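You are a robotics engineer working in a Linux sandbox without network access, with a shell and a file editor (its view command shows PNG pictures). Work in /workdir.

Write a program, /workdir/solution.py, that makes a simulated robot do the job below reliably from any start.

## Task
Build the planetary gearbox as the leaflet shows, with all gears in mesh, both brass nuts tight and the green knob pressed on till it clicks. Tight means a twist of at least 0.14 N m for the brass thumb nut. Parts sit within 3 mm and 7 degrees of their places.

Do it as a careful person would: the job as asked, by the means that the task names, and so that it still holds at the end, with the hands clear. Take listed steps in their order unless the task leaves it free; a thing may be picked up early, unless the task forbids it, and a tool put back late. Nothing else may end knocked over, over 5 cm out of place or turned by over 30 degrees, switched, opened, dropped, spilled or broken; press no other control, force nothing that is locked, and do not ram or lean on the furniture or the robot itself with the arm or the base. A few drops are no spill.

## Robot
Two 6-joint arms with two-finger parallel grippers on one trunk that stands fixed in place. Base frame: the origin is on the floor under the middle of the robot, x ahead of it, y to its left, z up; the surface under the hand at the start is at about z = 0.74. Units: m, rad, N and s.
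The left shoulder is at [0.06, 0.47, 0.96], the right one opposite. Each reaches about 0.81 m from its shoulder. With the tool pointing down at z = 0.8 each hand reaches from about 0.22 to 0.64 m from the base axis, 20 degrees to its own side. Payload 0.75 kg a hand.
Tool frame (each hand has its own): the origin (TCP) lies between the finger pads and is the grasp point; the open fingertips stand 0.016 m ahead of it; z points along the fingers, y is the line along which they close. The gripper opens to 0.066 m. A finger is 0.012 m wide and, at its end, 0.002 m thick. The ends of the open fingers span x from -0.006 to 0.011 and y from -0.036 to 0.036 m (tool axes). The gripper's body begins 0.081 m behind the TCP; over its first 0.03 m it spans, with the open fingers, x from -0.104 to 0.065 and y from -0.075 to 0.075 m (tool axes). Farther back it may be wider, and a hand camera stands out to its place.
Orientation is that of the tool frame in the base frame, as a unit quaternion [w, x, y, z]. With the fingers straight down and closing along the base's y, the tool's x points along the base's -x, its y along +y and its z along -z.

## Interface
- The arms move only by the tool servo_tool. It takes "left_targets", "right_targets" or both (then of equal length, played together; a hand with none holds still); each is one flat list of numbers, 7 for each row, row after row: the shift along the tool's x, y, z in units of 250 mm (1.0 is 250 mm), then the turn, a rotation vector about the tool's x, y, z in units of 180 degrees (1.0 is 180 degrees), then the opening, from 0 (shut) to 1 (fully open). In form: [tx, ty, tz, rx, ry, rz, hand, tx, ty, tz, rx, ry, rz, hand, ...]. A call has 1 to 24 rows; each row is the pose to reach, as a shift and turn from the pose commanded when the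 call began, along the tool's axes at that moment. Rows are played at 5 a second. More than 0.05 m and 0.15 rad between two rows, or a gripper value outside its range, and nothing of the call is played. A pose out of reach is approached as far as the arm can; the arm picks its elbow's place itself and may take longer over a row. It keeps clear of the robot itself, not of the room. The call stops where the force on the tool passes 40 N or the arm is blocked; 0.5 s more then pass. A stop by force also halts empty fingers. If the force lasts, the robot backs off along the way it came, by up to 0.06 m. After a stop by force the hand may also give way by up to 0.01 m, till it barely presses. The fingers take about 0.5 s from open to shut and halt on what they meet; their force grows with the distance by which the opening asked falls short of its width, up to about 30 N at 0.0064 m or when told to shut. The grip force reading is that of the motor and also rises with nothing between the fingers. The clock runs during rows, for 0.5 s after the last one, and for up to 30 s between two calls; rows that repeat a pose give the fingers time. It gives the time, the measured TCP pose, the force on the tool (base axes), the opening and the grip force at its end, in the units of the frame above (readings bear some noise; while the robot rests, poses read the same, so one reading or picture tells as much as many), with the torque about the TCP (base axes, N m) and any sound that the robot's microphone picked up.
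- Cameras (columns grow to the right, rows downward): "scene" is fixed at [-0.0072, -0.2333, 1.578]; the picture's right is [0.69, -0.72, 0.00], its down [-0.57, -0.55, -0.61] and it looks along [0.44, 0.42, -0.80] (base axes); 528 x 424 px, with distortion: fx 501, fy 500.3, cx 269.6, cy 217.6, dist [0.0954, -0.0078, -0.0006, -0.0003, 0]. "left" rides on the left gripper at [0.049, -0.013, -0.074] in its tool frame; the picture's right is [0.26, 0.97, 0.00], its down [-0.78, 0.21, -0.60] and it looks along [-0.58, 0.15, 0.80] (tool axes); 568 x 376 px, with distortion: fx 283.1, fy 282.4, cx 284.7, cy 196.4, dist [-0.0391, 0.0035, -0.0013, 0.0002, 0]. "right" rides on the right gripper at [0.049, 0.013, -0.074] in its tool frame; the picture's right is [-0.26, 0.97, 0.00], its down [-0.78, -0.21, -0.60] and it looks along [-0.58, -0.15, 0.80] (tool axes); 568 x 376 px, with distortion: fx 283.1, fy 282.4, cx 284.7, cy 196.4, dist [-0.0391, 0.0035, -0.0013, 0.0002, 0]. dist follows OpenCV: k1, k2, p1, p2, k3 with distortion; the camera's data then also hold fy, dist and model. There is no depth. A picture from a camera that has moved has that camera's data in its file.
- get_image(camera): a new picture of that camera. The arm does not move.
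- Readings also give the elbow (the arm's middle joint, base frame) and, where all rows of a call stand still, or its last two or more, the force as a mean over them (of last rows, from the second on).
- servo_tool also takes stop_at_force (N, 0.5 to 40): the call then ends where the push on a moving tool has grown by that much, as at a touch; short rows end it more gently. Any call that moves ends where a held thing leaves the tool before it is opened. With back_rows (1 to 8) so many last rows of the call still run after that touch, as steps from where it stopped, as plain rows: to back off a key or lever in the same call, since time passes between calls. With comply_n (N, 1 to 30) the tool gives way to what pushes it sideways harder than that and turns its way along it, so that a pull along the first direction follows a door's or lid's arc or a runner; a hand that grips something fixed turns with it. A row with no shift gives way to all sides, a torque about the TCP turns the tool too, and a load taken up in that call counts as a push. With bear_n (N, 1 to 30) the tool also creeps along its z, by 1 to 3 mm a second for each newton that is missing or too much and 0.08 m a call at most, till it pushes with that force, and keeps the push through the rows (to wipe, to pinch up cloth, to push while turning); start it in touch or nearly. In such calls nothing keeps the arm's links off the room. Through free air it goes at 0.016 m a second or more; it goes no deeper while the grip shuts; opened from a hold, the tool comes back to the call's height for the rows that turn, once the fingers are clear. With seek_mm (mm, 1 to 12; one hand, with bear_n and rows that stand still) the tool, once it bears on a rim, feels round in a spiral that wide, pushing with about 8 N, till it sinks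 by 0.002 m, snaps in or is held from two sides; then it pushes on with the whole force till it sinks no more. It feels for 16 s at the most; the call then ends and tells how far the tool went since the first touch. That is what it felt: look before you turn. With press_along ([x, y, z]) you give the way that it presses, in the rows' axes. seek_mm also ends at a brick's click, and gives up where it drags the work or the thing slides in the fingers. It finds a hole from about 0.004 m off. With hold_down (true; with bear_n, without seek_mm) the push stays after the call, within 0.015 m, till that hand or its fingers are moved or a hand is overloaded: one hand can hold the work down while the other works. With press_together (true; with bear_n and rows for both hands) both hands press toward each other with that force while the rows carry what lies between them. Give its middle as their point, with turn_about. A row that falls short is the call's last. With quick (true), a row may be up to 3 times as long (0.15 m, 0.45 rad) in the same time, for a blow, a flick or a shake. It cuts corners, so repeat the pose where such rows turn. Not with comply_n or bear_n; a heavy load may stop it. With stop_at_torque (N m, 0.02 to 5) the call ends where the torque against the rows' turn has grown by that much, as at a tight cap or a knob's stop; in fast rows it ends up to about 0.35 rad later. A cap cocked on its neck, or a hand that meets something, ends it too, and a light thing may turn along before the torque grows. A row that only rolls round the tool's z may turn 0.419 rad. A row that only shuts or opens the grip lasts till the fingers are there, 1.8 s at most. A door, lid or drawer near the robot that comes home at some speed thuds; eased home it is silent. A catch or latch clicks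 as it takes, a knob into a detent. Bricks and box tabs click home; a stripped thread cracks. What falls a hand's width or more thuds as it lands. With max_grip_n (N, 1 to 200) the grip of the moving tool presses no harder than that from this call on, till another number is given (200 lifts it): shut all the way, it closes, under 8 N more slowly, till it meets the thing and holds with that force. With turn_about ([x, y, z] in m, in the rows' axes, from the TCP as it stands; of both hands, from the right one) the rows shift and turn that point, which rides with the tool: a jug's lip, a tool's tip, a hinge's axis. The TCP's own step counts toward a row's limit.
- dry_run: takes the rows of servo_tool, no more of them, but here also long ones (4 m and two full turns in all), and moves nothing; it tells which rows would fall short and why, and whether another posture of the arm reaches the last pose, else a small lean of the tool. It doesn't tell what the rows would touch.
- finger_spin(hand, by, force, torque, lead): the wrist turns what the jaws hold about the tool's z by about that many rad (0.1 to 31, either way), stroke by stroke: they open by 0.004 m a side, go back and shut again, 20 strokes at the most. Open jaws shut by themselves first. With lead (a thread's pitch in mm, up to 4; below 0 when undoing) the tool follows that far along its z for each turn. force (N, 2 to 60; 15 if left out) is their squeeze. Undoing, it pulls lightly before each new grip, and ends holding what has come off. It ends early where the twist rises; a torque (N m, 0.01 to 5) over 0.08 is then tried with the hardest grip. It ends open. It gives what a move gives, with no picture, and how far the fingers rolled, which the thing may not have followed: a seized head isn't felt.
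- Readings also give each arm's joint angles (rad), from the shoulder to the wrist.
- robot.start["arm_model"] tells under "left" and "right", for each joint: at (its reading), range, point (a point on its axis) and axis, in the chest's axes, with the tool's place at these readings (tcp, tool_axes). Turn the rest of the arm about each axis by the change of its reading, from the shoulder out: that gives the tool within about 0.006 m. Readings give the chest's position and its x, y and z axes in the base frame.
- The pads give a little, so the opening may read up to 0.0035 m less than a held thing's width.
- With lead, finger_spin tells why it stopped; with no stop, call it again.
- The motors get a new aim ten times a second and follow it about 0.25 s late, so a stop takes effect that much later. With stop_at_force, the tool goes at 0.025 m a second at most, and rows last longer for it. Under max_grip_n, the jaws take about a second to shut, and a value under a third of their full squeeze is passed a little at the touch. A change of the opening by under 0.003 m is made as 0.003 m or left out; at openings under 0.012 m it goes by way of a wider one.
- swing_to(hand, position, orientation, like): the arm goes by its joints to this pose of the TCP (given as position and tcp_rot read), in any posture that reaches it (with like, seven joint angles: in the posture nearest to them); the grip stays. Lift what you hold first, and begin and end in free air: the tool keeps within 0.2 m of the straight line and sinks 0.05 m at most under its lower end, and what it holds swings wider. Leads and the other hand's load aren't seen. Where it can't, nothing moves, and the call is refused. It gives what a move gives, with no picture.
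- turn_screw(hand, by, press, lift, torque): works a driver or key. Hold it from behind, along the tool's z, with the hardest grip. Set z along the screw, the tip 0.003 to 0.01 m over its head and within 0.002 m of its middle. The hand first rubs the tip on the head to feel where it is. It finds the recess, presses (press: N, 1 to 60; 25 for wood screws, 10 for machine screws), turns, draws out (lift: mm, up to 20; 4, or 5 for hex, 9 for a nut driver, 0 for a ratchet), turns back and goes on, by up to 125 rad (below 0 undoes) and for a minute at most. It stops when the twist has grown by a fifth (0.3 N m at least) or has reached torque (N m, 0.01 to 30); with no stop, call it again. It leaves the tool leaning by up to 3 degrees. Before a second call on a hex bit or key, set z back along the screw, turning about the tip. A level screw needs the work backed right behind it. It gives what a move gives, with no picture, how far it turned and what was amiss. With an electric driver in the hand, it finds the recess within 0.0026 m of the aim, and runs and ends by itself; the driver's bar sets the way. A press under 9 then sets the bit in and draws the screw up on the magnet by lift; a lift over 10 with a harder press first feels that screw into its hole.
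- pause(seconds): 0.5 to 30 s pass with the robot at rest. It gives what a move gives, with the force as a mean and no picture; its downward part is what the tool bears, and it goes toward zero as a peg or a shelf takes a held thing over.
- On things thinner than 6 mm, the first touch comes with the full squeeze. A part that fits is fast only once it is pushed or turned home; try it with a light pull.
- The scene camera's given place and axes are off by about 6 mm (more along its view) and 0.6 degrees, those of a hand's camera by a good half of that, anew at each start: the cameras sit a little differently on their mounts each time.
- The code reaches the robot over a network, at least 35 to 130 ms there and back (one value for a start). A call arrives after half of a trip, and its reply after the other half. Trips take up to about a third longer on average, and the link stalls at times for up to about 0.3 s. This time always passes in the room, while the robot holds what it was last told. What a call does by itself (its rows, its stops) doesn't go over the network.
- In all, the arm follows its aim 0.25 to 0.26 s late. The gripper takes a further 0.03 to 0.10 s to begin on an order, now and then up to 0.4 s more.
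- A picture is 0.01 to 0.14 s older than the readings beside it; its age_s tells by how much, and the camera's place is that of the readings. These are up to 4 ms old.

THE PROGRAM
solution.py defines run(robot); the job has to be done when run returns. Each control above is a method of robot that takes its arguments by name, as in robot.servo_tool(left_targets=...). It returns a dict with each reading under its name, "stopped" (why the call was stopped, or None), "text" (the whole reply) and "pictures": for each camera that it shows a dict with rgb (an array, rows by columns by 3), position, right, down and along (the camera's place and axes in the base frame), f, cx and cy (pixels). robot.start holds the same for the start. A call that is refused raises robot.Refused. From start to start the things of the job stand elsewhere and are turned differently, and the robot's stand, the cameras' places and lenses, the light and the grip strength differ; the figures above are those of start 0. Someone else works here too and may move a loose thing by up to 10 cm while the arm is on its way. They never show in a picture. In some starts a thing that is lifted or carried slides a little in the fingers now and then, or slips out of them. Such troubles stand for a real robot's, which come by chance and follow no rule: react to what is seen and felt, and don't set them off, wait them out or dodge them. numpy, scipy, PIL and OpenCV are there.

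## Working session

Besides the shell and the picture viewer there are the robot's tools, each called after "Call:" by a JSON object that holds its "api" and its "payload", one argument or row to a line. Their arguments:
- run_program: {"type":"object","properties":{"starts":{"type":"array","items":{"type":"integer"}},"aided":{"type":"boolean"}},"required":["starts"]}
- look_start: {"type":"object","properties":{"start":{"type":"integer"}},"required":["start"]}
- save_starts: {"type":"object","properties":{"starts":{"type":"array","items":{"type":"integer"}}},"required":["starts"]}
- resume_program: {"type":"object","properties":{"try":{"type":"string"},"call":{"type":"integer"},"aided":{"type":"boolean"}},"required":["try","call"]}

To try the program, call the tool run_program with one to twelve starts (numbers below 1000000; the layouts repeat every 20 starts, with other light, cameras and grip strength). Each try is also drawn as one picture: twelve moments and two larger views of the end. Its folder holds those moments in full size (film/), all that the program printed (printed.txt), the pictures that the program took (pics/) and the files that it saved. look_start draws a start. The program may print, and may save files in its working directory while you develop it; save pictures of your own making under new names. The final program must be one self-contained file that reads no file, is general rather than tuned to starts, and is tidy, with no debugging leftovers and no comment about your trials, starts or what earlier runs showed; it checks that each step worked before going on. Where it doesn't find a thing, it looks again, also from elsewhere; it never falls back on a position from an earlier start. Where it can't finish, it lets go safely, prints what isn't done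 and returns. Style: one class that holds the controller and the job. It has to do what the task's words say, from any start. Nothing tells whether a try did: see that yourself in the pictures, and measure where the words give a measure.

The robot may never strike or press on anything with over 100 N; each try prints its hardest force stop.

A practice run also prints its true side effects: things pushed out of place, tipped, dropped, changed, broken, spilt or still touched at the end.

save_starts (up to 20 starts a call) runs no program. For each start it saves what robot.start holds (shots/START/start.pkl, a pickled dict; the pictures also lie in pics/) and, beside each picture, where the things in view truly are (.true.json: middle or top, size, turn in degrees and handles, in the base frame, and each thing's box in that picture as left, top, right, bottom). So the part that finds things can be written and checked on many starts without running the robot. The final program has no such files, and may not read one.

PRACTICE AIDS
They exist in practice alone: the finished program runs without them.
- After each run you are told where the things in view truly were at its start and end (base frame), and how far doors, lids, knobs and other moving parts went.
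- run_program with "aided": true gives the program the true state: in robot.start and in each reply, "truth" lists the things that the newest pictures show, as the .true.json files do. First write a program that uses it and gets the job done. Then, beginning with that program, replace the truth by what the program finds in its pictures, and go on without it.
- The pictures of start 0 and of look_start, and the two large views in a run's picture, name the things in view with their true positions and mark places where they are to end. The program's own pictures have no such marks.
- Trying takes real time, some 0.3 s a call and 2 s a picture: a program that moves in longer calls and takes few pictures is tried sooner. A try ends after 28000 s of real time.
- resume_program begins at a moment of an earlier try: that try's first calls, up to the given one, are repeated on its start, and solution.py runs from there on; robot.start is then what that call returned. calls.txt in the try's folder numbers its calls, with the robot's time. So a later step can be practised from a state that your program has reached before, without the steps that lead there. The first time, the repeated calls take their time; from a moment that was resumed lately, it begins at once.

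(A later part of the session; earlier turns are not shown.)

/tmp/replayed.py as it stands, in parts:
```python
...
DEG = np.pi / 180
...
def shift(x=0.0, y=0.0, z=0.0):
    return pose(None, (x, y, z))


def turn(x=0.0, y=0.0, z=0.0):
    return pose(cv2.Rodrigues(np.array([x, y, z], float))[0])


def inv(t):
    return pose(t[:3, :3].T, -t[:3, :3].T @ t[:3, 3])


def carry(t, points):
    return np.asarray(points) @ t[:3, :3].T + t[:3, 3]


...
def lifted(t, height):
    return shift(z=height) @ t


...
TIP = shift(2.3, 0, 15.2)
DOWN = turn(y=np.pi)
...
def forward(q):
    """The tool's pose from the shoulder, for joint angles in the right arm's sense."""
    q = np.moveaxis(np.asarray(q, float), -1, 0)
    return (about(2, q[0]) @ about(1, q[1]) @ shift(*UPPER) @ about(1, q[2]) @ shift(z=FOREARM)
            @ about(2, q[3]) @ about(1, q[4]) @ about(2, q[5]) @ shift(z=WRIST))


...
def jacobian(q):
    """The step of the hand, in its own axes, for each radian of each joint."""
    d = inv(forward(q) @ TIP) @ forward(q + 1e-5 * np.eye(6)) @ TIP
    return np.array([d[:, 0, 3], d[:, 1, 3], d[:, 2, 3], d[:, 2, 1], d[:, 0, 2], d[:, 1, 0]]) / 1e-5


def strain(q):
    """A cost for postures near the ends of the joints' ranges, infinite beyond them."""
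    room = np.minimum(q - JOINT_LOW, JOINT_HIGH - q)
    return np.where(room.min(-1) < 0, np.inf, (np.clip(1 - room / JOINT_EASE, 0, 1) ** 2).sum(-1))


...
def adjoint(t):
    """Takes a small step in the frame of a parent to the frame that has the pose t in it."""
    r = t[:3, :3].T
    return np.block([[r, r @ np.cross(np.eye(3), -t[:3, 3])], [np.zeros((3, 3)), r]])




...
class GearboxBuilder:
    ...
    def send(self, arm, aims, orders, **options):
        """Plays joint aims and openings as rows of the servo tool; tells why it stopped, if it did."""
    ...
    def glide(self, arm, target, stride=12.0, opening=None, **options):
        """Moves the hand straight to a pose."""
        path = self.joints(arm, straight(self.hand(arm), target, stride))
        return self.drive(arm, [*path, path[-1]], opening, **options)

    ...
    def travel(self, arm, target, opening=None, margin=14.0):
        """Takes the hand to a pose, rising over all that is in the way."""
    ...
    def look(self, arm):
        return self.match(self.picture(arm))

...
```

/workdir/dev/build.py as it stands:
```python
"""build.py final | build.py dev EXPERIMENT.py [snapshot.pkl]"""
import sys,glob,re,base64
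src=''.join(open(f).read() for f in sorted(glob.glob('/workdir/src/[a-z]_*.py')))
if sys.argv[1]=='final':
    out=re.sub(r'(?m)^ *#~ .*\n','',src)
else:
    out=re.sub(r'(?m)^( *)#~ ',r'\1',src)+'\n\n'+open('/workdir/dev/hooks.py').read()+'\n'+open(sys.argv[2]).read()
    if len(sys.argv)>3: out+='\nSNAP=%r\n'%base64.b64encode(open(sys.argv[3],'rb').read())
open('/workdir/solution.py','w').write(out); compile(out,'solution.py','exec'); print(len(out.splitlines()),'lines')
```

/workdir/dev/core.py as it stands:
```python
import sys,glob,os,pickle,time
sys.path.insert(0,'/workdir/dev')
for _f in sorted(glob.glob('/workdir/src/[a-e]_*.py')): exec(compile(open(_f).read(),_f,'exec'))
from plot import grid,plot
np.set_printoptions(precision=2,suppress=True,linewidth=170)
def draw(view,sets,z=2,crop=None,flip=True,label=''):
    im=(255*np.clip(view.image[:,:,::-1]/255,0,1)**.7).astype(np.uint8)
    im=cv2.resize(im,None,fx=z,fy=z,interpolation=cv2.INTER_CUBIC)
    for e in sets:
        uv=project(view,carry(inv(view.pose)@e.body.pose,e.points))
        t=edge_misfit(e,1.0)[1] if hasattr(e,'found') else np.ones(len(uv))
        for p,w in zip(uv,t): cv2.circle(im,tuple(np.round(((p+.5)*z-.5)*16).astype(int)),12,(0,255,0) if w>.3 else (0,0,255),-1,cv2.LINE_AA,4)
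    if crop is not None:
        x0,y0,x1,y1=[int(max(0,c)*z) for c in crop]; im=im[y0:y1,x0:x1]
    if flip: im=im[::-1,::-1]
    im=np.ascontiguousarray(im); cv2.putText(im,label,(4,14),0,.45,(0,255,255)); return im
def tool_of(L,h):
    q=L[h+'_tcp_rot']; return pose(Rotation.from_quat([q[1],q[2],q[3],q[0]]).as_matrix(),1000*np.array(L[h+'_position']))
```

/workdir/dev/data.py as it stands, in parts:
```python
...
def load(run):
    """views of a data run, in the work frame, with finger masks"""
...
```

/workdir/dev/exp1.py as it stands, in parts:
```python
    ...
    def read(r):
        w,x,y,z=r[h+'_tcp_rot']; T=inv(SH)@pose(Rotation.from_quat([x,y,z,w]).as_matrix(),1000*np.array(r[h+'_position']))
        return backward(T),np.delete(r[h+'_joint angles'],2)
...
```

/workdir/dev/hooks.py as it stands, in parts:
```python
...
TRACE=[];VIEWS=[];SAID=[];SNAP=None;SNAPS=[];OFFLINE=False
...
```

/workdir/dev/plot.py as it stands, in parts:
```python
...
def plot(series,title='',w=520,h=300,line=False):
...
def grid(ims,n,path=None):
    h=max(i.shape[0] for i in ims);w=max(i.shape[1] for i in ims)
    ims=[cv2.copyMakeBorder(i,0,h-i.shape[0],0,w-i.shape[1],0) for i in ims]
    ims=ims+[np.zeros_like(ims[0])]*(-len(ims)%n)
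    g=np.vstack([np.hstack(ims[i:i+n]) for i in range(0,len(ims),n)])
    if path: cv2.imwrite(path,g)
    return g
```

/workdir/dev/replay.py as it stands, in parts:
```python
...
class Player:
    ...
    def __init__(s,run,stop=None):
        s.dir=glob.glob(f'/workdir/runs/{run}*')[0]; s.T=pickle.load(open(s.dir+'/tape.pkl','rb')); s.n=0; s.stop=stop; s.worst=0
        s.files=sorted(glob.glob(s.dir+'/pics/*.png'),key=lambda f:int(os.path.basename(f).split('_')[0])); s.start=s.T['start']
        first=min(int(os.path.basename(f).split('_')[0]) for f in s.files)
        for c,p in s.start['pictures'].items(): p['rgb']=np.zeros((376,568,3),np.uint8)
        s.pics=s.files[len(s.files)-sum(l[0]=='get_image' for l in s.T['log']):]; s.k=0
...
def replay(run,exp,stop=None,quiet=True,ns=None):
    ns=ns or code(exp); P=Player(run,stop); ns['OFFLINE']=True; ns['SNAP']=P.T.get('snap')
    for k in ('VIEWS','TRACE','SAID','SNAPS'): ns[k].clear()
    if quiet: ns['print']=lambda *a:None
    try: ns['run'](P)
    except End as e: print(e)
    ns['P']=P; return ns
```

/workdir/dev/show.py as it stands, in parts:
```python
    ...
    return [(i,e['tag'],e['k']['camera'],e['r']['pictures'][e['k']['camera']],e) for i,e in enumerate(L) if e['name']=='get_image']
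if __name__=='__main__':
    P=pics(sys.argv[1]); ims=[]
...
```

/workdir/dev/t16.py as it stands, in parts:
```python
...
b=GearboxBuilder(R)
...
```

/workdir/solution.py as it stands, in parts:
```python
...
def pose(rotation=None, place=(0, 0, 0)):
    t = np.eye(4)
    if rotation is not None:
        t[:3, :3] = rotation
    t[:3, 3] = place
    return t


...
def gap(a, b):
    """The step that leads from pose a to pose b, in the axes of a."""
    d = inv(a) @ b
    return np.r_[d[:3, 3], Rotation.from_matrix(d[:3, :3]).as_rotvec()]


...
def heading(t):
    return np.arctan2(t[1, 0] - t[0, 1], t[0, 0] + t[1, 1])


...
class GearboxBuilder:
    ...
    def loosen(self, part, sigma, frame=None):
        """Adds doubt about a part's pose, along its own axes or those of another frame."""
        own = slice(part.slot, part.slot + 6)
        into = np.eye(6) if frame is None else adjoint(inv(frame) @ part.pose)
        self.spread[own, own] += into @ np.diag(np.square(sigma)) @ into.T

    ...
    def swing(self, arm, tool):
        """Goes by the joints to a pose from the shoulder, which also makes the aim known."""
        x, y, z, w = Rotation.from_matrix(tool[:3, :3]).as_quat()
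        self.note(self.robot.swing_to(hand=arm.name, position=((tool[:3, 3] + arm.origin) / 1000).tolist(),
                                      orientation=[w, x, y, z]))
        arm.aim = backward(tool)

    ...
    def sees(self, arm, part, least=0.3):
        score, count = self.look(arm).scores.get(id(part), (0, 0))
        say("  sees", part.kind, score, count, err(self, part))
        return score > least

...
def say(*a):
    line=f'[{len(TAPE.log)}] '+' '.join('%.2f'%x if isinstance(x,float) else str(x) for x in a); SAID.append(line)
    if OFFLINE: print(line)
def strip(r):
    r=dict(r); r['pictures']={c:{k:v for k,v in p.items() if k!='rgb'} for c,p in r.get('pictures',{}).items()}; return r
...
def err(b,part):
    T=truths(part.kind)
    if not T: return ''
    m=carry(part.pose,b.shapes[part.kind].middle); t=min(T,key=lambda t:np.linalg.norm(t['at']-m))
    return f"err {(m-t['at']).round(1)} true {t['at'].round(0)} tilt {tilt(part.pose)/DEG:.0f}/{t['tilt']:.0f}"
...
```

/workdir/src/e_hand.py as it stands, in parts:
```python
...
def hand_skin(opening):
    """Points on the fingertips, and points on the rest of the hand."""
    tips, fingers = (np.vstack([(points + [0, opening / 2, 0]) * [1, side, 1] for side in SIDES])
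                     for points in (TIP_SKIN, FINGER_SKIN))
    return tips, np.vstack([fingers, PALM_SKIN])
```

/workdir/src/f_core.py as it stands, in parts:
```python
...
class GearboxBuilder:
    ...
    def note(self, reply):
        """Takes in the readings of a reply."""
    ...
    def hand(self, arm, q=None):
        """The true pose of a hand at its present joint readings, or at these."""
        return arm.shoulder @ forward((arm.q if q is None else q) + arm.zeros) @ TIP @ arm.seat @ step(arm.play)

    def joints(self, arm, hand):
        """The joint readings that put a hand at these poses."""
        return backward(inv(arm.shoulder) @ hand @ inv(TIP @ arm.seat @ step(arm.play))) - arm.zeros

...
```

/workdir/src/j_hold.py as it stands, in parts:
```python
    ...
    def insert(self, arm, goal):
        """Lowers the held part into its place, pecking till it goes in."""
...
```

Call:
{"api": "run_program", "payload": {
  "starts": [105,100],
  "aided": true
}}

```text
start 105: the program ran to its end; ended at 147 s after 118 calls; force stops 0; side effects: gear housing is still touched; gear bearing is still touched; picture: runs/011_start105/film.png
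truly, at the start (base frame, m): black ball bearing middle [0.55, 0.358, 0.756], turned -19.0 degrees; teal planet carrier middle [0.473, 0.386, 0.76], turned 11.0 degrees; steel planet axle middle [0.529, 0.312, 0.764], turned -135.0 degrees; orange planet gear middle [0.468, 0.193, 0.759], turned 90.0 degrees; steel planet axle middle [0.48, 0.244, 0.764], turned 34.0 degrees; orange planet gear middle [0.495, -0.105, 0.759], turned -90.0 degrees; steel planet axle middle [0.395, 0.139, 0.752], turned -123.0 degrees; orange planet gear middle [0.495, -0.16, 0.759], turned -90.0 degrees; grey ring gear middle [0.632, 0.265, 0.759], turned 177.0 degrees; yellow sun gear middle [0.412, -0.235, 0.775], turned 13.0 degrees; white gearbox cover middle [0.617, -0.134, 0.758], turned 151.0 degrees; brass thumb nut middle [0.361, 0.033, 0.746], turned -164.0 degrees; brass thumb nut middle [0.432, -0.115, 0.758], turned -90.0 degrees; green drive knob middle [0.423, -0.172, 0.759], turned 173.0 degrees; black gearbox housing middle [0.53, 0.07, 0.779], turned -90.0 degrees; gearbox kit board middle [0.53, 0.07, 0.75], turned -90.0 degrees
truly, at the end (base frame, m): black ball bearing middle [0.531, 0.069, 0.767], turned -160.0 degrees; teal planet carrier middle [0.473, 0.386, 0.76], turned 11.0 degrees; steel planet axle middle [0.529, 0.312, 0.764], turned -135.0 degrees; orange planet gear middle [0.468, 0.193, 0.759], turned 90.0 degrees; steel planet axle middle [0.48, 0.244, 0.764], turned 34.0 degrees; orange planet gear middle [0.495, -0.105, 0.759], turned -90.0 degrees; steel planet axle middle [0.395, 0.139, 0.752], turned -123.0 degrees; orange planet gear middle [0.495, -0.16, 0.759], turned -90.0 degrees; grey ring gear middle [0.632, 0.265, 0.759], turned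 177.0 degrees; yellow sun gear middle [0.412, -0.235, 0.775], turned 13.0 degrees; white gearbox cover middle [0.617, -0.134, 0.758], turned 151.0 degrees; brass thumb nut middle [0.361, 0.033, 0.746], turned -164.0 degrees; brass thumb nut middle [0.432, -0.115, 0.758], turned -90.0 degrees; green drive knob middle [0.423, -0.172, 0.759], turned 173.0 degrees; black gearbox housing middle [0.53, 0.07, 0.779], turned -90.0 degrees; gearbox kit board middle [0.53, 0.07, 0.75], turned -90.0 degrees
calls 118 cpu 12

start 100: the program ran to its end; ended at 141 s after 116 calls; force stops 0; side effects: gear housing is still touched; gear bearing is still touched; picture: runs/011_start100/film.png
truly, at the start (base frame, m): black ball bearing middle [0.417, 0.338, 0.756], turned -141.0 degrees; teal planet carrier middle [0.385, 0.493, 0.753], turned -149.0 degrees; steel planet axle middle [0.465, 0.373, 0.764], turned -114.0 degrees; orange planet gear middle [0.333, 0.175, 0.753], turned 175.0 degrees; steel planet axle middle [0.354, 0.391, 0.764], turned 77.0 degrees; orange planet gear middle [0.445, -0.005, 0.759], turned -90.0 degrees; steel planet axle middle [0.489, 0.478, 0.764], turned -87.0 degrees; orange planet gear middle [0.445, -0.06, 0.759], turned -90.0 degrees; grey ring gear middle [0.542, 0.365, 0.759], turned -90.0 degrees; yellow sun gear middle [0.441, -0.171, 0.762], turned -170.0 degrees; white gearbox cover middle [0.565, -0.018, 0.758], turned -117.0 degrees; brass thumb nut middle [0.336, 0.219, 0.746], turned 175.0 degrees; brass thumb nut middle [0.352, -0.02, 0.758], turned -16.0 degrees; green drive knob middle [0.359, -0.086, 0.759], turned -1.0 degrees; black gearbox housing middle [0.48, 0.17, 0.779], turned -90.0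 degrees; gearbox kit board middle [0.48, 0.17, 0.75], turned -90.0 degrees
truly, at the end (base frame, m): black ball bearing middle [0.481, 0.169, 0.766], turned -159.0 degrees; teal planet carrier middle [0.385, 0.493, 0.753], turned -148.0 degrees; steel planet axle middle [0.465, 0.373, 0.764], turned -114.0 degrees; orange planet gear middle [0.333, 0.175, 0.753], turned 175.0 degrees; steel planet axle middle [0.354, 0.391, 0.764], turned 77.0 degrees; orange planet gear middle [0.445, -0.005, 0.759], turned -90.0 degrees; steel planet axle middle [0.489, 0.478, 0.764], turned -87.0 degrees; orange planet gear middle [0.445, -0.06, 0.759], turned -90.0 degrees; grey ring gear middle [0.542, 0.365, 0.759], turned -90.0 degrees; yellow sun gear middle [0.441, -0.171, 0.762], turned -170.0 degrees; white gearbox cover middle [0.565, -0.018, 0.758], turned -117.0 degrees; brass thumb nut middle [0.336, 0.219, 0.746], turned 175.0 degrees; brass thumb nut middle [0.352, -0.02, 0.758], turned -15.0 degrees; green drive knob middle [0.359, -0.086, 0.759], turned -1.0 degrees; black gearbox housing middle [0.481, 0.17, 0.779], turned -90.0 degrees; gearbox kit board middle [0.48, 0.17, 0.75], turned -90.0 degrees
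calls 116 cpu 12
```

```bash
cd /workdir; for s in 105 100; do grep -v "^\[.*\] \(calib\|board\)" runs/011_start$s/said.txt | sed -n '15,60p' | cut -c1-130; done
```

```text
[53] == bearing left 15.00 0.88 True [0.09 0.38 4.55]
[55]   sees bearing 0.71 296 err [ 0.2 -0.2  0.1] true [ 20. 288.   4.] tilt 0/0
[57]   sees bearing 0.68 323 err [ 0.3 -0.2  0.1] true [ 20. 288.   4.] tilt 0/0
[61]   sees bearing 0.61 353 err [ 0.4 -0.2  0.1] true [ 20. 288.   4.] tilt 0/0
[61]   at [ 0.14 -0.26  0.06  0.18 -0.08 -0.26]
[62]   shut 24.40 26 [ 0.44  0.03  0.48  0.18  0.1  -0.16]
[64]   sees bearing 0.59 312 err [ 0.6 -0.7  0.4] true [ 21. 288.  27.] tilt 2/0
[64]   grip 24.40 [ 0.2  -0.23  0.17  0.89  1.09  0.94]
[64]   place 0.34 True
[67]   sees bearing 0.62 302 err [-0.  -0.1 -0.2] true [ 0. -1. 27.] tilt 0/2
[69]   sees bearing 0.64 307 err [-0.4  0.2  0.6] true [ 0. -1. 19.] tilt 0/1
[71]   hover [-0.12  0.33  7.72 -0.41 -0.01 -0.08]
[72]   peck [-0.26  2.57  5.09  0.62  0.07  0.11]
[73]   sees bearing 0.66 310 err [-0.1  0.1  0.6] true [ 2. -2. 15.] tilt 2/2
[73]   seen [-0.3   2.68  5.66  2.29  0.1   0.35]
[75]   sees bearing 0.62 314 err [ 0.1 -0.7  1. ] true [-1.  1. 19.] tilt 0/1
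[79]   hover [ 0.06 -1.05  5.82  0.05 -0.02 -0.26]
[80]   peck [-0.78  1.56  5.52  0.32  0.3  -0.28]
[81]   sees bearing 0.64 317 err [-0.1  0.2  0.6] true [ 2. -1. 15.] tilt 1/1
[81]   seen [-1.    1.76  5.62  1.02  0.15  0.07]
[83]   sees bearing 0.64 312 err [ 0.5 -0.4  1. ] true [-1.  1. 15.] tilt 1/2
[85]   hover [-0.11 -0.45  8.15 -0.03 -0.01 -0.08]
[86]   peck [-0.41  0.25  5.96  0.15  0.15  0.05]
[87]   sees bearing 0.63 314 err [ 0.5 -0.2  1.3] true [ 0.  0. 15.] tilt 2/2
[87]   seen [-0.3   0.46  6.31  1.87  0.52  0.16]
[89]   sees bearing 0.61 318 err [ 0.3 -0.4  1.3] true [-2.  2. 17.] tilt 2/3
[93]   hover [ 0.48  0.15  8.67 -0.12 -0.03 -0.07]
[94]   peck [ 0.55  2.01  6.09  0.52 -0.01 -0.59]
[95]   sees bearing 0.64 311 err [-0.1  0.2  0.9] true [ 1. -2. 15.] tilt 1/1
[95]   seen [ 0.38  1.9   5.9   0.86  0.01 -0.67]
[97]   sees bearing 0.62 316 err [ 0.5 -0.4  1.1] true [-2.  1. 15.] tilt 1/2
[98]   hover [-0.13 -0.17  9.4   0.1   0.14 -0.2 ]
[99]   peck [-0.76  3.58  6.25  0.74 -0.04 -0.01]
[100]   sees bearing 0.66 317 err [-0.1 -0.1  1.2] true [ 3. -2. 15.] tilt 1/1
[100]   seen [-0.91  3.48  6.23  1.38 -0.23 -0.36]
[102]   sees bearing 0.63 320 err [ 0.7 -0.7  1.4] true [ 1. -1. 20.] tilt 1/1
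[106]   hover [ 0.82 -0.77  7.5  -0.22  0.02 -0.23]
[107]   peck [ 0.64  1.4   6.11  0.48 -0.05  0.22]
[108]   sees bearing 0.63 314 err [ 0.5 -0.4  1.3] true [ 0. -1. 15.] tilt 2/2
[108]   seen [ 0.43  1.42  6.33  1.81  0.69 -0.22]
[110]   sees bearing 0.61 322 err [-0.2  0.1  1.2] true [-2.  1. 17.] tilt 2/3
[111]   hover [-0.35  0.34  8.59  0.08 -0.   -0.14]
[112]   peck [ 0.04  1.91  5.99  0.5  -0.24  0.05]
[113]   sees bearing 0.65 319 err [ 0.1 -0.4  0.8] true [ 1. -1. 15.] tilt 1/1
[113]   seen [ 0.1   1.72  5.79  0.98 -0.4  -0.57]
[115]   sees bearing 0.61 313 err [-0.1  0.   1.8] true [ 1. -1. 18.] tilt 1/2
[52] == bearing left -0.01 0.55 True [-0.  0.  3.]
[55]   sees bearing 0.60 326 err [ 0.1 -0.3  0.1] true [-63. 168.   4.] tilt 0/0
[57]   sees bearing 0.60 357 err [ 0.1 -0.2  0.2] true [-63. 168.   4.] tilt 0/0
[63]   sees bearing 0.57 383 err [ 0.1 -0.2  0.3] true [-63. 168.   4.] tilt 0/0
[63]   at [ 0.14  0.32  0.63 -0.04  0.07 -0.39]
[64]   shut 24.40 26 [ 0.39 -0.18  0.13  0.03  0.16 -0.39]
[66]   sees bearing 0.55 342 err [0.5 0.1 0.7] true [-64. 168.  28.] tilt 2/0
[66]   grip 24.40 [ 0.45 -0.09  0.22  1.01  1.1  -0.99]
[66]   place 0.56 True
[68]   sees bearing 0.60 328 err [ 0.3 -0.5 -0.1] true [ 0. -1. 29.] tilt 1/2
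[70]   sees bearing 0.61 322 err [ 0.2  0.1 -0.3] true [ 0. -1. 19.] tilt 0/1
[70]   hover [ 0.32 -0.51  8.69  0.19 -0.39 -0.38]
[71]   peck [ 0.99 -0.21  3.14 -0.29 -0.19  0.07]
[72]   sees bearing 0.53 332 err [-0.2 -1.1 -0.2] true [ 1.  0. 14.] tilt 3/2
[72]   seen [ 1.17 -0.71  3.79 -2.   -2.   -0.07]
[74]   sees bearing 0.58 320 err [ 0.2 -0.4  0.2] true [-1.  2. 18.] tilt 1/2
[75]   hover [-0.52 -0.45  8.11  0.07  0.38 -0.14]
[76]   peck [ 1.32 -0.26  3.58 -0.1  -0.19 -0.17]
[77]   sees bearing 0.49 328 err [-0.1 -0.2 -0.4] true [ 1. -1. 14.] tilt 3/2
[77]   seen [ 1.16 -0.73  3.67 -2.11 -1.52  0.  ]
[79]   sees bearing 0.57 318 err [ 0.4  0.1 -0.1] true [ 1. -1. 21.] tilt 1/2
[81]   hover [ 0.31 -0.11  7.96 -0.03 -0.28  0.08]
[82]   peck [ 2.37 -0.66  4.46 -0.01 -0.43  0.06]
[83]   sees bearing 0.47 331 err [ 0.5 -0.4 -1. ] true [ 1. -1. 15.] tilt 1/1
[83]   seen [ 1.81 -0.67  4.1  -0.48 -1.28 -0.31]
[85]   sees bearing 0.58 315 err [0.2 0.4 0.1] true [ 2. -2. 20.] tilt 1/2
[89]   hover [-0.11  0.14  8.25  0.08 -0.03 -0.06]
[90]   peck [ 0.88 -0.25  3.24 -0.07 -0.2  -0.08]
[91]   sees bearing 0.52 319 err [ 0.6 -0.1 -0.5] true [ 0. -1. 14.] tilt 3/1
[91]   seen [ 0.87 -0.79  3.56 -1.42 -2.06 -0.78]
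[93]   sees bearing 0.60 317 err [-0.3 -0.6 -0. ] true [ 2.  0. 19.] tilt 2/3
[94]   hover [-0.14 -0.22  6.89  0.    0.19  0.13]
[95]   peck [ 1.19 -0.08  3.46 -0.09 -0.29 -0.06]
[96]   sees bearing 0.50 325 err [-0.2 -0.1 -0.4] true [ 1. -1. 14.] tilt 3/1
[96]   seen [ 1.06 -0.67  3.71 -1.7  -2.08 -0.5 ]
[98]   sees bearing 0.57 314 err [-0.1  0.  -0.1] true [ 2.  0. 19.] tilt 2/3
[101]   hover [ 0.48 -0.26  9.   -0.01 -0.35 -0.25]
[102]   peck [ 2.25 -0.7   4.61 -0.01 -0.35  0.06]
[103]   sees bearing 0.52 324 err [-0.4 -0.3 -0.5] true [ 2. -1. 15.] tilt 1/1
[103]   seen [ 1.71 -0.43  4.59  0.93  0.12  0.04]
[105]   sees bearing 0.58 318 err [-0.1  0.  -0.6] true [ 2. -2. 21.] tilt 0/2
[107]   hover [-0.23  0.22  7.83 -0.15  0.06  0.12]
[108]   peck [ 0.71  0.02  3.15  0.11 -0.38  0.57]
[109]   sees bearing 0.54 322 err [-0.2 -1.   0.6] true [ 1.  0. 13.] tilt 3/1
[109]   seen [ 1.01 -0.61  3.8  -1.58 -2.71  0.24]
[111]   sees bearing 0.60 316 err [-0.4 -0.4  0.4] true [ 1.  1. 18.] tilt 2/3
```

```bash
cd /workdir; cat > dev/snap.py <<'EOF'
"""snap.py RUN TAG[:n] -> /tmp/snap.pkl ; prints the call"""
import sys,glob,pickle
d=glob.glob(f'/workdir/runs/{sys.argv[1]}*')[0]; T=pickle.load(open(d+'/tape.pkl','rb'))
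tag,_,n=sys.argv[2].partition(':'); S=[s for s in T['snaps'] if s[1]==tag][int(n or 0)]
pickle.dump(S[2],open('/tmp/snap.pkl','wb')); print(d,'call',S[0]+T.get('offset',0),[(s[0],s[1]) for s in T['snaps']][:40])
EOF
python dev/snap.py 011_start105 found; sed -n '1,3p;52,56p' runs/011_start105/calls.txt | cut -c1-150
cat > dev/e_fine.py <<'EOF'
def experiment(b):
    arm=b.arms[0]; H=shift(z=90)@turn(z=-50*DEG)@DOWN@turn(y=-20*DEG)
    b.travel(arm,H,20); R=[]
    def rec(tag):
        L=TAPE.log[-1][2]; TRACE.append((tag,arm.aim.copy(),arm.q.copy(),b.hand(arm),L['left_contact_force'],L['left_wrist_torque'],L['time_s'],L.get('left_mean force')))
    for size,rows,n in ((1.5,1,24),(1.5,3,24),(4,2,10)):
        b.glide(arm,lifted(H,10)); b.glide(arm,H,4); rec('start'); q=b.joints(arm,H)
        for k in range(1,n+1):
            q1=b.joints(arm,lifted(H,-size*k)); a=arm.aim+q1-q; q=q1
            b.send(arm,[a]*rows,[20]*rows); rec('step')
    for k in range(5): b.note(b.robot.pause(seconds=1.0)); rec('pause')
    for j,d in ((0,.001),(4,.002),(3,.002),(2,.002),(1,.003)):
        rec('start')
        for s in [1]*12+[-1]*20+[1]*8:
            b.send(arm,[arm.aim+np.eye(6)[j]*d*s],[20]); rec('j%d'%j)
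EOF
python dev/build.py dev dev/e_fine.py /tmp/snap.pkl
```

```text
/workdir/runs/011_start105 call 53 [(53, 'found')]
1 2.0 s swing_to
2 3.9 s swing_to
3 4.0 s get_image
52 73.3 s servo_tool
53 73.4 s get_image
54 81.6 s servo_tool
55 81.8 s get_image
56 83.2 s servo_tool
1597 lines
```

Call:
{"api": "resume_program", "payload": {
  "try": "011_start105",
  "call": 53,
  "aided": true
}}

```text
start 105: the program ran to its end; ended at 316 s after 270 calls; force stops 0; side effects: none; picture: runs/012_start105/film.png
truly, at the start (base frame, m): black ball bearing middle [0.55, 0.358, 0.756], turned -19.0 degrees; teal planet carrier middle [0.473, 0.386, 0.76], turned 11.0 degrees; steel planet axle middle [0.529, 0.312, 0.764], turned -135.0 degrees; orange planet gear middle [0.468, 0.193, 0.759], turned 90.0 degrees; steel planet axle middle [0.48, 0.244, 0.764], turned 34.0 degrees; orange planet gear middle [0.495, -0.105, 0.759], turned -90.0 degrees; steel planet axle middle [0.395, 0.139, 0.752], turned -123.0 degrees; orange planet gear middle [0.495, -0.16, 0.759], turned -90.0 degrees; grey ring gear middle [0.632, 0.265, 0.759], turned 177.0 degrees; yellow sun gear middle [0.412, -0.235, 0.775], turned 13.0 degrees; white gearbox cover middle [0.617, -0.134, 0.758], turned 151.0 degrees; brass thumb nut middle [0.361, 0.033, 0.746], turned -164.0 degrees; brass thumb nut middle [0.432, -0.115, 0.758], turned -90.0 degrees; green drive knob middle [0.423, -0.172, 0.759], turned 173.0 degrees; black gearbox housing middle [0.53, 0.07, 0.779], turned -90.0 degrees; gearbox kit board middle [0.53, 0.07, 0.75], turned -90.0 degrees
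truly, at the end (base frame, m): black ball bearing middle [0.55, 0.358, 0.756], turned -19.0 degrees; teal planet carrier middle [0.473, 0.386, 0.76], turned 11.0 degrees; steel planet axle middle [0.529, 0.312, 0.764], turned -135.0 degrees; orange planet gear middle [0.468, 0.193, 0.759], turned 90.0 degrees; steel planet axle middle [0.48, 0.244, 0.764], turned 34.0 degrees; orange planet gear middle [0.495, -0.105, 0.759], turned -90.0 degrees; steel planet axle middle [0.395, 0.139, 0.752], turned -123.0 degrees; orange planet gear middle [0.495, -0.16, 0.759], turned -90.0 degrees; grey ring gear middle [0.632, 0.265, 0.759], turned 177.0 degrees; yellow sun gear middle [0.412, -0.235, 0.775], turned 13.0 degrees; white gearbox cover middle [0.617, -0.134, 0.758], turned 151.0 degrees; brass thumb nut middle [0.361, 0.033, 0.746], turned -164.0 degrees; brass thumb nut middle [0.432, -0.115, 0.758], turned -90.0 degrees; green drive knob middle [0.423, -0.172, 0.759], turned 173.0 degrees; black gearbox housing middle [0.53, 0.07, 0.779], turned -90.0 degrees; gearbox kit board middle [0.53, 0.07, 0.75], turned -90.0 degrees
calls 270 cpu 1
```

```bash
cd /workdir; cat > dev/t20.py <<'EOF'
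from core import *
T=pickle.load(open(glob.glob('runs/012*')[0]+'/tape.pkl','rb'))['trace']
S=[t for t in T if t[0] in('start','step','pause')][:66]
ims=[]; n=np.arange(len(S)); A=np.array([t[1] for t in S]);Q=np.array([t[2] for t in S]);P=np.array([t[3][:3,3] for t in S])
ims.append(plot([(n,P[:,0]),(n,P[:,1])],'x,y',420,230,True))
ims.append(plot([(n[1:],np.clip(np.diff(P[:,2]),-6,1))],'dz',420,230,True))
ims.append(plot([(n,1e3*(A-Q)[:,j]) for j in (1,2,4)],'lead 1 2 4',420,230,True))
for j in (0,4,3,2,1):
    J=[t for t in T if t[0]=='j%d'%j]; a=np.array([t[1] for t in J]);q=np.array([t[2] for t in J])
    ims.append(plot([(1e3*(a[:,j]-a[0,j]),1e3*(q[:,j]-a[0,j]))]+[(1e3*(a[:,j]-a[0,j]),1e3*(q[:,k]-q[0,k])) for k in (1,2) if k!=j],'j%d'%j,420,230,True))
    tau=np.array([np.r_[t[4],t[5]] for t in J]); 
    tq=[]
    for t in J:
        R=forward(t[2])[:3,:3]; Jc=jacobian(t[2]); Jt=adjoint(inv(TIP))@Jc
        tq.append(Jt.T@np.r_[R.T@t[4]/1000,R.T@t[5]])
    tq=np.array(tq); print(j,np.polyfit((a-q)[:,j],tq[:,j],1),np.corrcoef((a-q)[:,j],tq[:,j])[0,1],tq[:,j].min().round(2),tq[:,j].max().round(2))
grid(ims,3,'v/a.png')
EOF
python dev/t20.py
```

```text
0 [-135.7     0.16] -0.5027981824234078 -1.12 0.72
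4 [-139.34   -0.41] -0.4921067160794864 -2.48 3.46
3 [-12.9   -0.09] -0.5302851328418342 -0.24 0.16
2 [-258.18   -0.98] -0.3108799193855556 -4.58 5.61
1 [-69.79  -1.39] -0.5978185709245912 -3.61 4.53
```

View /workdir/v/a.png

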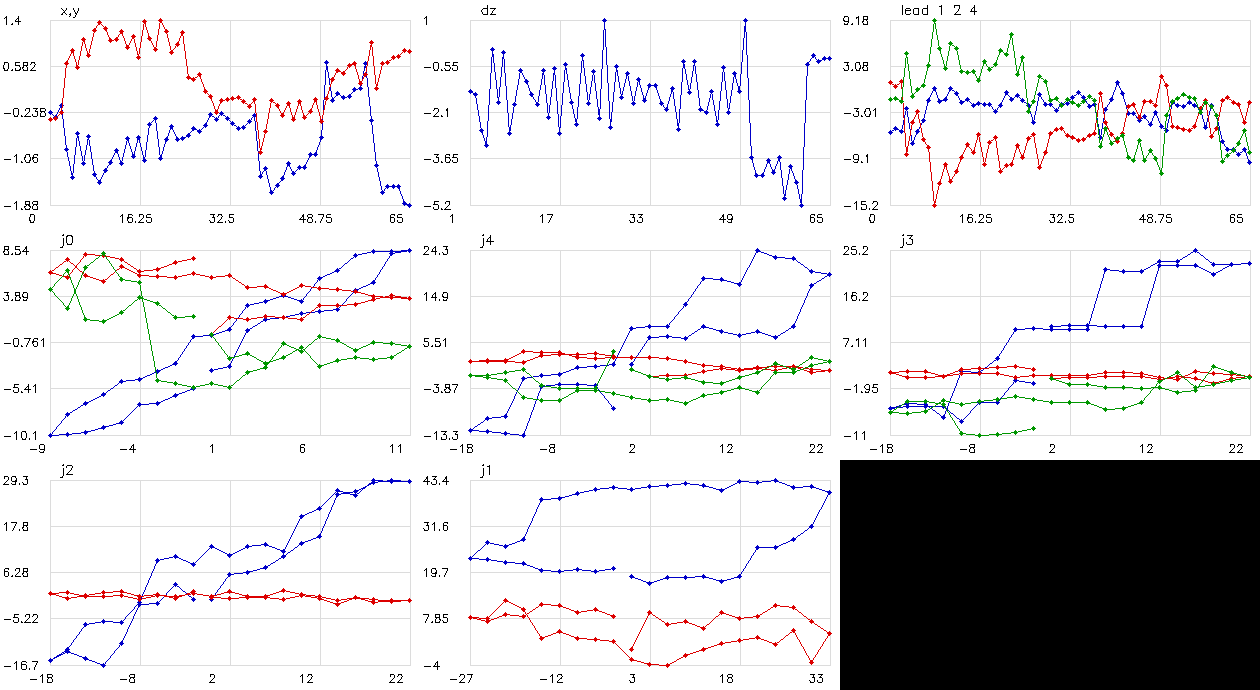

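```bash
cd /workdir; cat > dev/snap.py <<'EOF'
"""snap.py RUN CALL|TAG[:n] -> /tmp/snap.pkl (state after that call of the tape); prints the call to resume from"""
from replay import *
def own(run,stop=None,quiet=True):
    d=glob.glob(f'/workdir/runs/{run}*')[0]; ns={}; exec(compile(open(d+'/solution.py').read(),d+'/solution.py','exec'),ns); return replay(run,None,stop,quiet,ns)
if __name__=='__main__':
    d=glob.glob(f'/workdir/runs/{sys.argv[1]}*')[0]; T=pickle.load(open(d+'/tape.pkl','rb'))
    offset=int(open(d+'/calls.txt').read().strip().split('\n')[-1].split()[0])-len(T['log'])
    if sys.argv[2].isdigit():
        ns=own(sys.argv[1],int(sys.argv[2])); ns['snapshot'](ns['B'],'x'); S=ns['SNAPS'][-1]
    else:
        tag,_,n=sys.argv[2].partition(':'); S=[s for s in T['snaps'] if s[1]==tag][int(n or 0)]
    pickle.dump(S[2],open('/tmp/snap.pkl','wb')); print(os.path.basename(d),'call',S[0]+offset)
EOF
python dev/snap.py 011_start105 71; python - <<'EOF'
import pickle
T=pickle.load(open('/workdir/runs/011_start105/tape.pkl','rb')); r=T['log'][71][2]; print({k:v for k,v in r.items() if k.startswith('left')}); print(r['text'][:300])
EOF
cat > dev/e_seek.py <<'EOF'
def experiment(b):
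    arm=b.arms[0]; p=b.parts[0]; home=shift(z=6)@turn(z=heading(p.pose))
    def above(h): return lifted(b.housing.pose@home,h)@inv(p.grip)
    def state(t): say(t,gap(b.housing.pose@home,p.pose)*[1,1,1,57,57,57],TAPE.log[-1][2].get('left_contact_force'),err(b,p))
    for k,(dx,dy) in enumerate([(0,0),(1.5,0),(0,-2),(0,2),(-1.5,1)]):
        b.glide(arm,above(14)); b.sees(arm,p); b.glide(arm,shift(dx,dy)@above(7),4); state('hover')
        down=(-b.hand(arm)[2,:3]).tolist(); t=TAPE.log[-1][2]['time_s']
        r=b.note(b.robot.servo_tool(left_targets=[0,0,0,0,0,0,0]*3,bear_n=(3,3,5,2,8)[k],seek_mm=3,press_along=down)); say(r['stopped'],r['time_s']-t,r['text'][:330].replace('\n',' / '))
        state('sought'); b.loosen(p,(.5,.5,.5,.03,.03,.03)); b.sees(arm,p); state('seen')
        tool=forward(b.joints(arm,above(40))); b.swing(arm,tool)
EOF
python dev/build.py dev dev/e_seek.py /tmp/snap.pkl
```

```text
end of tape
011_start105 call 71
{'left_position': [0.5265, 0.0718, 0.7776], 'left_tcp_rot': [0.045, 0.819, -0.561, 0.116], 'left_contact_force': [9.0, -6.9, 8.6], 'left_wrist_torque': [0.11, 0.29, -0.03], 'left_width': 0.0248, 'left_grasp_force': 32.9, 'left_joint angles': [0.684, 0.993, 0.0, 0.927, 0.086, 0.983, 2.583], 'left_elbow': [0.2799, 0.291, 1.0741], "left joints allow a turn about the tool's z of": [5.585, -0.349]}
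time_s: 106.3
left_position: [0.5265, 0.0718, 0.7776]
left_tcp_rot: [0.045, 0.819, -0.561, 0.116]
left_contact_force: [9.0, -6.9, 8.6]
left_wrist_torque: [0.11, 0.29, -0.03]
left_width: 0.0248
left_grasp_force: 32.9
left_joint angles: [0.684, 0.993, 0.0, 0.927, 0.086, 0.983, 2.583]
left_elbow: [0.27
1592 lines
```

Call:
{"api": "resume_program", "payload": {
  "try": "011_start105",
  "call": 71,
  "aided": true
}}

```text
start 105: the program ran to its end; ended at 212 s after 30 calls; force stops 0; side effects: gear bearing is still touched; picture: runs/013_start105/film.png
truly, at the start (base frame, m): black ball bearing middle [0.55, 0.358, 0.756], turned -19.0 degrees; teal planet carrier middle [0.473, 0.386, 0.76], turned 11.0 degrees; steel planet axle middle [0.529, 0.312, 0.764], turned -135.0 degrees; orange planet gear middle [0.468, 0.193, 0.759], turned 90.0 degrees; steel planet axle middle [0.48, 0.244, 0.764], turned 34.0 degrees; orange planet gear middle [0.495, -0.105, 0.759], turned -90.0 degrees; steel planet axle middle [0.395, 0.139, 0.752], turned -123.0 degrees; orange planet gear middle [0.495, -0.16, 0.759], turned -90.0 degrees; grey ring gear middle [0.632, 0.265, 0.759], turned 177.0 degrees; yellow sun gear middle [0.412, -0.235, 0.775], turned 13.0 degrees; white gearbox cover middle [0.617, -0.134, 0.758], turned 151.0 degrees; brass thumb nut middle [0.361, 0.033, 0.746], turned -164.0 degrees; brass thumb nut middle [0.432, -0.115, 0.758], turned -90.0 degrees; green drive knob middle [0.423, -0.172, 0.759], turned 173.0 degrees; black gearbox housing middle [0.53, 0.07, 0.779], turned -90.0 degrees; gearbox kit board middle [0.53, 0.07, 0.75], turned -90.0 degrees
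truly, at the end (base frame, m): black ball bearing middle [0.524, 0.071, 0.788], turned -161.0 degrees; teal planet carrier middle [0.472, 0.386, 0.76], turned 11.0 degrees; steel planet axle middle [0.529, 0.312, 0.764], turned -135.0 degrees; orange planet gear middle [0.468, 0.193, 0.759], turned 90.0 degrees; steel planet axle middle [0.48, 0.244, 0.764], turned 34.0 degrees; orange planet gear middle [0.495, -0.105, 0.759], turned -90.0 degrees; steel planet axle middle [0.395, 0.139, 0.752], turned -123.0 degrees; orange planet gear middle [0.495, -0.16, 0.759], turned -90.0 degrees; grey ring gear middle [0.632, 0.265, 0.759], turned 177.0 degrees; yellow sun gear middle [0.412, -0.235, 0.775], turned 13.0 degrees; white gearbox cover middle [0.617, -0.134, 0.758], turned 151.0 degrees; brass thumb nut middle [0.361, 0.033, 0.746], turned -164.0 degrees; brass thumb nut middle [0.432, -0.115, 0.758], turned -90.0 degrees; green drive knob middle [0.423, -0.172, 0.759], turned 173.0 degrees; black gearbox housing middle [0.529, 0.07, 0.779], turned -90.0 degrees; gearbox kit board middle [0.53, 0.07, 0.75], turned -90.0 degrees
calls 30 cpu 2
```

```bash
cd /workdir; grep -v sees runs/013*/said.txt | cut -c1-400
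```

```text
[3] hover [0.48 0.16 8.83 0.16 0.19 0.06] [-18.9, 14.7, 3.0] err [-0.2 -0.6  0.8] true [ 0.  0. 18.] tilt 0/1
[4] None 17.60 time_s: 125.6 / left_position: [0.5261, 0.0709, 0.7772] / left_tcp_rot: [0.049, 0.818, -0.559, 0.128] / left_contact_force: [20.9, -16.2, 7.1] / left_mean force: [2.33, -0.47, 8.83] / left_wrist_torque: [0.19, 0.08, -0.08] / left_width: 0.0248 / left_grasp_force: 32.7 / left_joint angles: [0.684, 0.976, 0.0, 0.967, 0.094, 0.935, 2.58] / left_elbo
[4] sought [0.43 3.38 5.24 2.12 0.26 0.88] [20.9, -16.2, 7.1] err [-0.2  0.1  0.2] true [ 2. -3. 15.] tilt 2/5
[5] seen [ 0.1   3.92  5.7   4.53 -0.69  1.26] None err [0.3 0.1 0.7] true [ 2. -3. 15.] tilt 5/5
[9] hover [-1.69  1.83  9.06  0.45  0.19 -0.03] [-3.4, 3.9, 4.9] err [ 0.4 -0.4  1.1] true [ 2.  0. 18.] tilt 1/2
[10] None 12.00 time_s: 141.7 / left_position: [0.5397, 0.0803, 0.7784] / left_tcp_rot: [0.03, 0.813, -0.573, 0.099] / left_contact_force: [-21.7, 15.3, 7.8] / left_mean force: [-2.26, -0.43, 8.67] / left_wrist_torque: [-0.09, 0.11, 0.01] / left_width: 0.0248 / left_grasp_force: 32.9 / left_joint angles: [0.667, 1.049, 0.0, 0.806, 0.056, 1.084, 2.56] / left_elbo
[10] sought [-15.77   4.79   6.01   0.8    0.08  -0.23] [-21.7, 15.3, 7.8] err [ 1.1 -0.6  1. ] true [14.  7. 15.] tilt 1/2
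[11] seen [-15.74   4.07   5.76   0.11   1.62  -0.37] None err [ 0.6 -0.2  0.8] true [14.  7. 15.] tilt 2/2
[15] hover [ 1.67 -0.83  6.21 -0.25 -0.23 -0.33] [-20.4, 17.5, 4.6] err [ 0.2 -0.5  1.2] true [-2.  0. 15.] tilt 0/1
[16] None 17.60 time_s: 163.1 / left_position: [0.5294, 0.0708, 0.7773] / left_tcp_rot: [0.039, 0.828, -0.549, 0.109] / left_contact_force: [15.4, -11.7, 9.6] / left_mean force: [2.01, -0.48, 10.12] / left_wrist_torque: [0.13, 0.16, -0.05] / left_width: 0.0248 / left_grasp_force: 33.1 / left_joint angles: [0.686, 1.021, 0.0, 0.869, 0.066, 1.026, 2.627] / left_el
[16] sought [-2.02  5.06  5.32  1.34  0.4   2.93] [15.4, -11.7, 9.6] err [-0.3  0.4  0.3] true [ 5. -3. 15.] tilt 1/4
[17] seen [-2.14  5.87  5.54  3.25 -0.14  3.5 ] None err [ 0.2 -0.   0.6] true [ 5. -3. 15.] tilt 3/4
[21] hover [-1.03  0.9  10.35  0.38  0.03  0.23] [26.2, -22.4, -6.8] err [ 0.2 -0.1  0.4] true [ 1.  0. 20.] tilt 0/1
[22] None 20.40 time_s: 187.3 / left_position: [0.529, 0.0665, 0.7773] / left_tcp_rot: [0.036, 0.811, -0.571, 0.121] / left_contact_force: [23.5, -16.8, 5.9] / left_mean force: [3.72, -1.85, 6.88] / left_wrist_torque: [-0.03, 0.33, 0.12] / left_width: 0.0248 / left_grasp_force: 32.8 / left_joint angles: [0.693, 1.012, 0.0, 0.892, 0.063, 0.988, 2.58] / left_elbow
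[22] sought [0.71 8.87 5.32 4.02 0.95 1.02] [23.5, -16.8, 5.9] err [-0.2 -0.2  0.3] true [ 5. -7. 15.] tilt 4/3
[23] seen [0.39 8.73 5.63 3.4  0.21 1.31] None err [1.  0.1 0.7] true [ 4. -7. 15.] tilt 3/3
[27] hover [ 0.53 -1.36  7.58 -0.18  0.13 -0.09] [26.4, -20.5, -5.8] err [ 0.6 -0.4  0.6] true [-2.  1. 17.] tilt 0/1
[28] None 19.20 time_s: 210.4 / left_position: [0.5304, 0.0677, 0.7766] / left_tcp_rot: [0.022, 0.803, -0.577, 0.147] / left_contact_force: [-2.6, 11.0, 11.5] / left_mean force: [5.52, -1.42, 10.82] / left_wrist_torque: [-0.36, -0.44, -0.04] / left_width: 0.0248 / left_grasp_force: 33.1 / left_joint angles: [0.7, 0.976, 0.0, 0.976, 0.03, 0.892, 2.578] / left_elb
[28] sought [-2.16  8.72  4.99  5.36  2.36  0.68] [-2.6, 11.0, 11.5] err [ 0.7 -0.2  0. ] true [ 6. -5. 15.] tilt 6/7
[29] seen [-2.8   8.14  5.08  6.58  1.33  0.63] None err [0.8 0.8 0.1] true [ 6. -5. 15.] tilt 7/7
```

```bash
cd /workdir; python dev/snap.py 011_start105 found; cat > dev/e_touch.py <<'EOF'
def experiment(b):
    arm=b.arms[0]
    for beta,op in ((0,26),(15,26),(-35,26),(35,26),(0,0)):
        H=shift(-85,20)@turn(z=(-50+(150 if beta<=0 else -20))*DEG)@DOWN@turn(y=beta*DEG)
        if not np.isfinite(strain(b.joints(arm,H))): H=shift(-85,20)@turn(z=(-50+(180 if beta<=0 else 30))*DEG)@DOWN@turn(y=beta*DEG)
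        say(beta,b.joints(arm,H))
        b.travel(arm,lifted(H,14),op); b.glide(arm,lifted(H,8)); b.look(arm); Z=[]
        for z in np.arange(6,-7,-1.5):
            b.glide(arm,lifted(H,z),free=False); h=b.hand(arm); Z.append([h[2,3],np.linalg.norm(h[:2,3]-H[:2,3]),TAPE.log[-1][2]['left_mean force'][2]])
        b.look(arm); h=b.hand(arm); say(beta,'z/side/F',*np.array(Z).T.round(1),'seen',h[2,3],'lowest',carry(h,hand_skin(arm.opening)[0])[:,2].min())
        b.glide(arm,lifted(H,30))
EOF
python dev/build.py dev dev/e_touch.py /tmp/snap.pkl
```

```text
011_start105 call 53
1593 lines
```

Call:
{"api": "resume_program", "payload": {
  "try": "011_start105",
  "call": 53,
  "aided": true
}}

```text
start 105: the program ran to its end; ended at 89 s after 6 calls; force stops 0; side effects: none; picture: runs/014_start105/film.png
truly, at the start (base frame, m): black ball bearing middle [0.55, 0.358, 0.756], turned -19.0 degrees; teal planet carrier middle [0.473, 0.386, 0.76], turned 11.0 degrees; steel planet axle middle [0.529, 0.312, 0.764], turned -135.0 degrees; orange planet gear middle [0.468, 0.193, 0.759], turned 90.0 degrees; steel planet axle middle [0.48, 0.244, 0.764], turned 34.0 degrees; orange planet gear middle [0.495, -0.105, 0.759], turned -90.0 degrees; steel planet axle middle [0.395, 0.139, 0.752], turned -123.0 degrees; orange planet gear middle [0.495, -0.16, 0.759], turned -90.0 degrees; grey ring gear middle [0.632, 0.265, 0.759], turned 177.0 degrees; yellow sun gear middle [0.412, -0.235, 0.775], turned 13.0 degrees; white gearbox cover middle [0.617, -0.134, 0.758], turned 151.0 degrees; brass thumb nut middle [0.361, 0.033, 0.746], turned -164.0 degrees; brass thumb nut middle [0.432, -0.115, 0.758], turned -90.0 degrees; green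 drive knob middle [0.423, -0.172, 0.759], turned 173.0 degrees; black gearbox housing middle [0.53, 0.07, 0.779], turned -90.0 degrees; gearbox kit board middle [0.53, 0.07, 0.75], turned -90.0 degrees
truly, at the end (base frame, m): black ball bearing middle [0.55, 0.358, 0.756], turned -19.0 degrees; teal planet carrier middle [0.473, 0.386, 0.76], turned 11.0 degrees; steel planet axle middle [0.529, 0.312, 0.764], turned -135.0 degrees; orange planet gear middle [0.468, 0.193, 0.759], turned 90.0 degrees; steel planet axle middle [0.48, 0.244, 0.764], turned 34.0 degrees; orange planet gear middle [0.495, -0.105, 0.759], turned -90.0 degrees; steel planet axle middle [0.395, 0.139, 0.752], turned -123.0 degrees; orange planet gear middle [0.495, -0.16, 0.759], turned -90.0 degrees; grey ring gear middle [0.632, 0.265, 0.759], turned 177.0 degrees; yellow sun gear middle [0.412, -0.235, 0.775], turned 13.0 degrees; white gearbox cover middle [0.617, -0.134, 0.758], turned 151.0 degrees; brass thumb nut middle [0.361, 0.033, 0.746], turned -164.0 degrees; brass thumb nut middle [0.432, -0.115, 0.758], turned -90.0 degrees; green drive knob middle [0.423, -0.172, 0.759], turned 173.0 degrees; black gearbox housing middle [0.53, 0.07, 0.779], turned -90.0 degrees; gearbox kit board middle [0.53, 0.07, 0.75], turned -90.0 degrees
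Traceback (most recent call last):
  File "solution.py", line 1552, in run
    experiment(B)
    ~~~~~~~~~~^^^
  File "solution.py", line 1589, in experiment
    b.glide(arm,lifted(H,z),free=False); h=b.hand(arm); Z.append([h[2,3],np.linalg.norm(h[:2,3]-H[:2,3]),TAPE.log[-1][2]['left_mean force'][2]])
                                                                                                         ~~~~~~~~~~~~~~~^^^^^^^^^^^^^^^^^^^
KeyError: 'left_mean force'

calls 6 cpu 1
```

```bash
cd /workdir; grep -v sees runs/014*/said.txt | cut -c1-400; python - <<'EOF'
import sys; sys.path.insert(0,'/workdir/dev')
from plot import *
import glob
F=[glob.glob('/workdir/runs/011_start105/pics/%03d_left.png'%k) for k in (64,87)]+[glob.glob('/workdir/runs/011_start100/pics/%03d_left.png'%k) for k in (66,91)]
print(F)
grid([cv2.resize(cv2.imread(f[0])[::-1,::-1][30:230,130:430],None,fx=2,fy=2,interpolation=cv2.INTER_CUBIC) for f in F if f],2,'/workdir/v/a.png')
EOF
```

```text
[0] 0 [-0.79  0.9   1.13  0.04  1.12 -2.49]
[6] Traceback (most recent call last):
  File "solution.py", line 1552, in run
    experiment(B)
    ~~~~~~~~~~^^^
  File "solution.py", line 1589, in experiment
    b.glide(arm,lifted(H,z),free=False); h=b.hand(arm); Z.append([h[2,3],np.linalg.norm(h[:2,3]-H[:2,3]),TAPE.log[-1][2]['left_mean force'][2]])
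                                                                                                         ~~~~~~~~~~~~~~~^^^^^^^^^^^^^^^^^^^
KeyError: 'left_mean force'

[[], ['/workdir/runs/011_start105/pics/087_left.png'], ['/workdir/runs/011_start100/pics/066_left.png'], []]
```

```bash
cd /workdir; sed -i "s/TAPE.log\[-1\]\[2\]\['left_mean force'\]\[2\]/TAPE.log[-1][2]['left_contact_force'][2]/" dev/e_touch.py; python dev/build.py dev dev/e_touch.py /tmp/snap.pkl
```

```text
1593 lines
```

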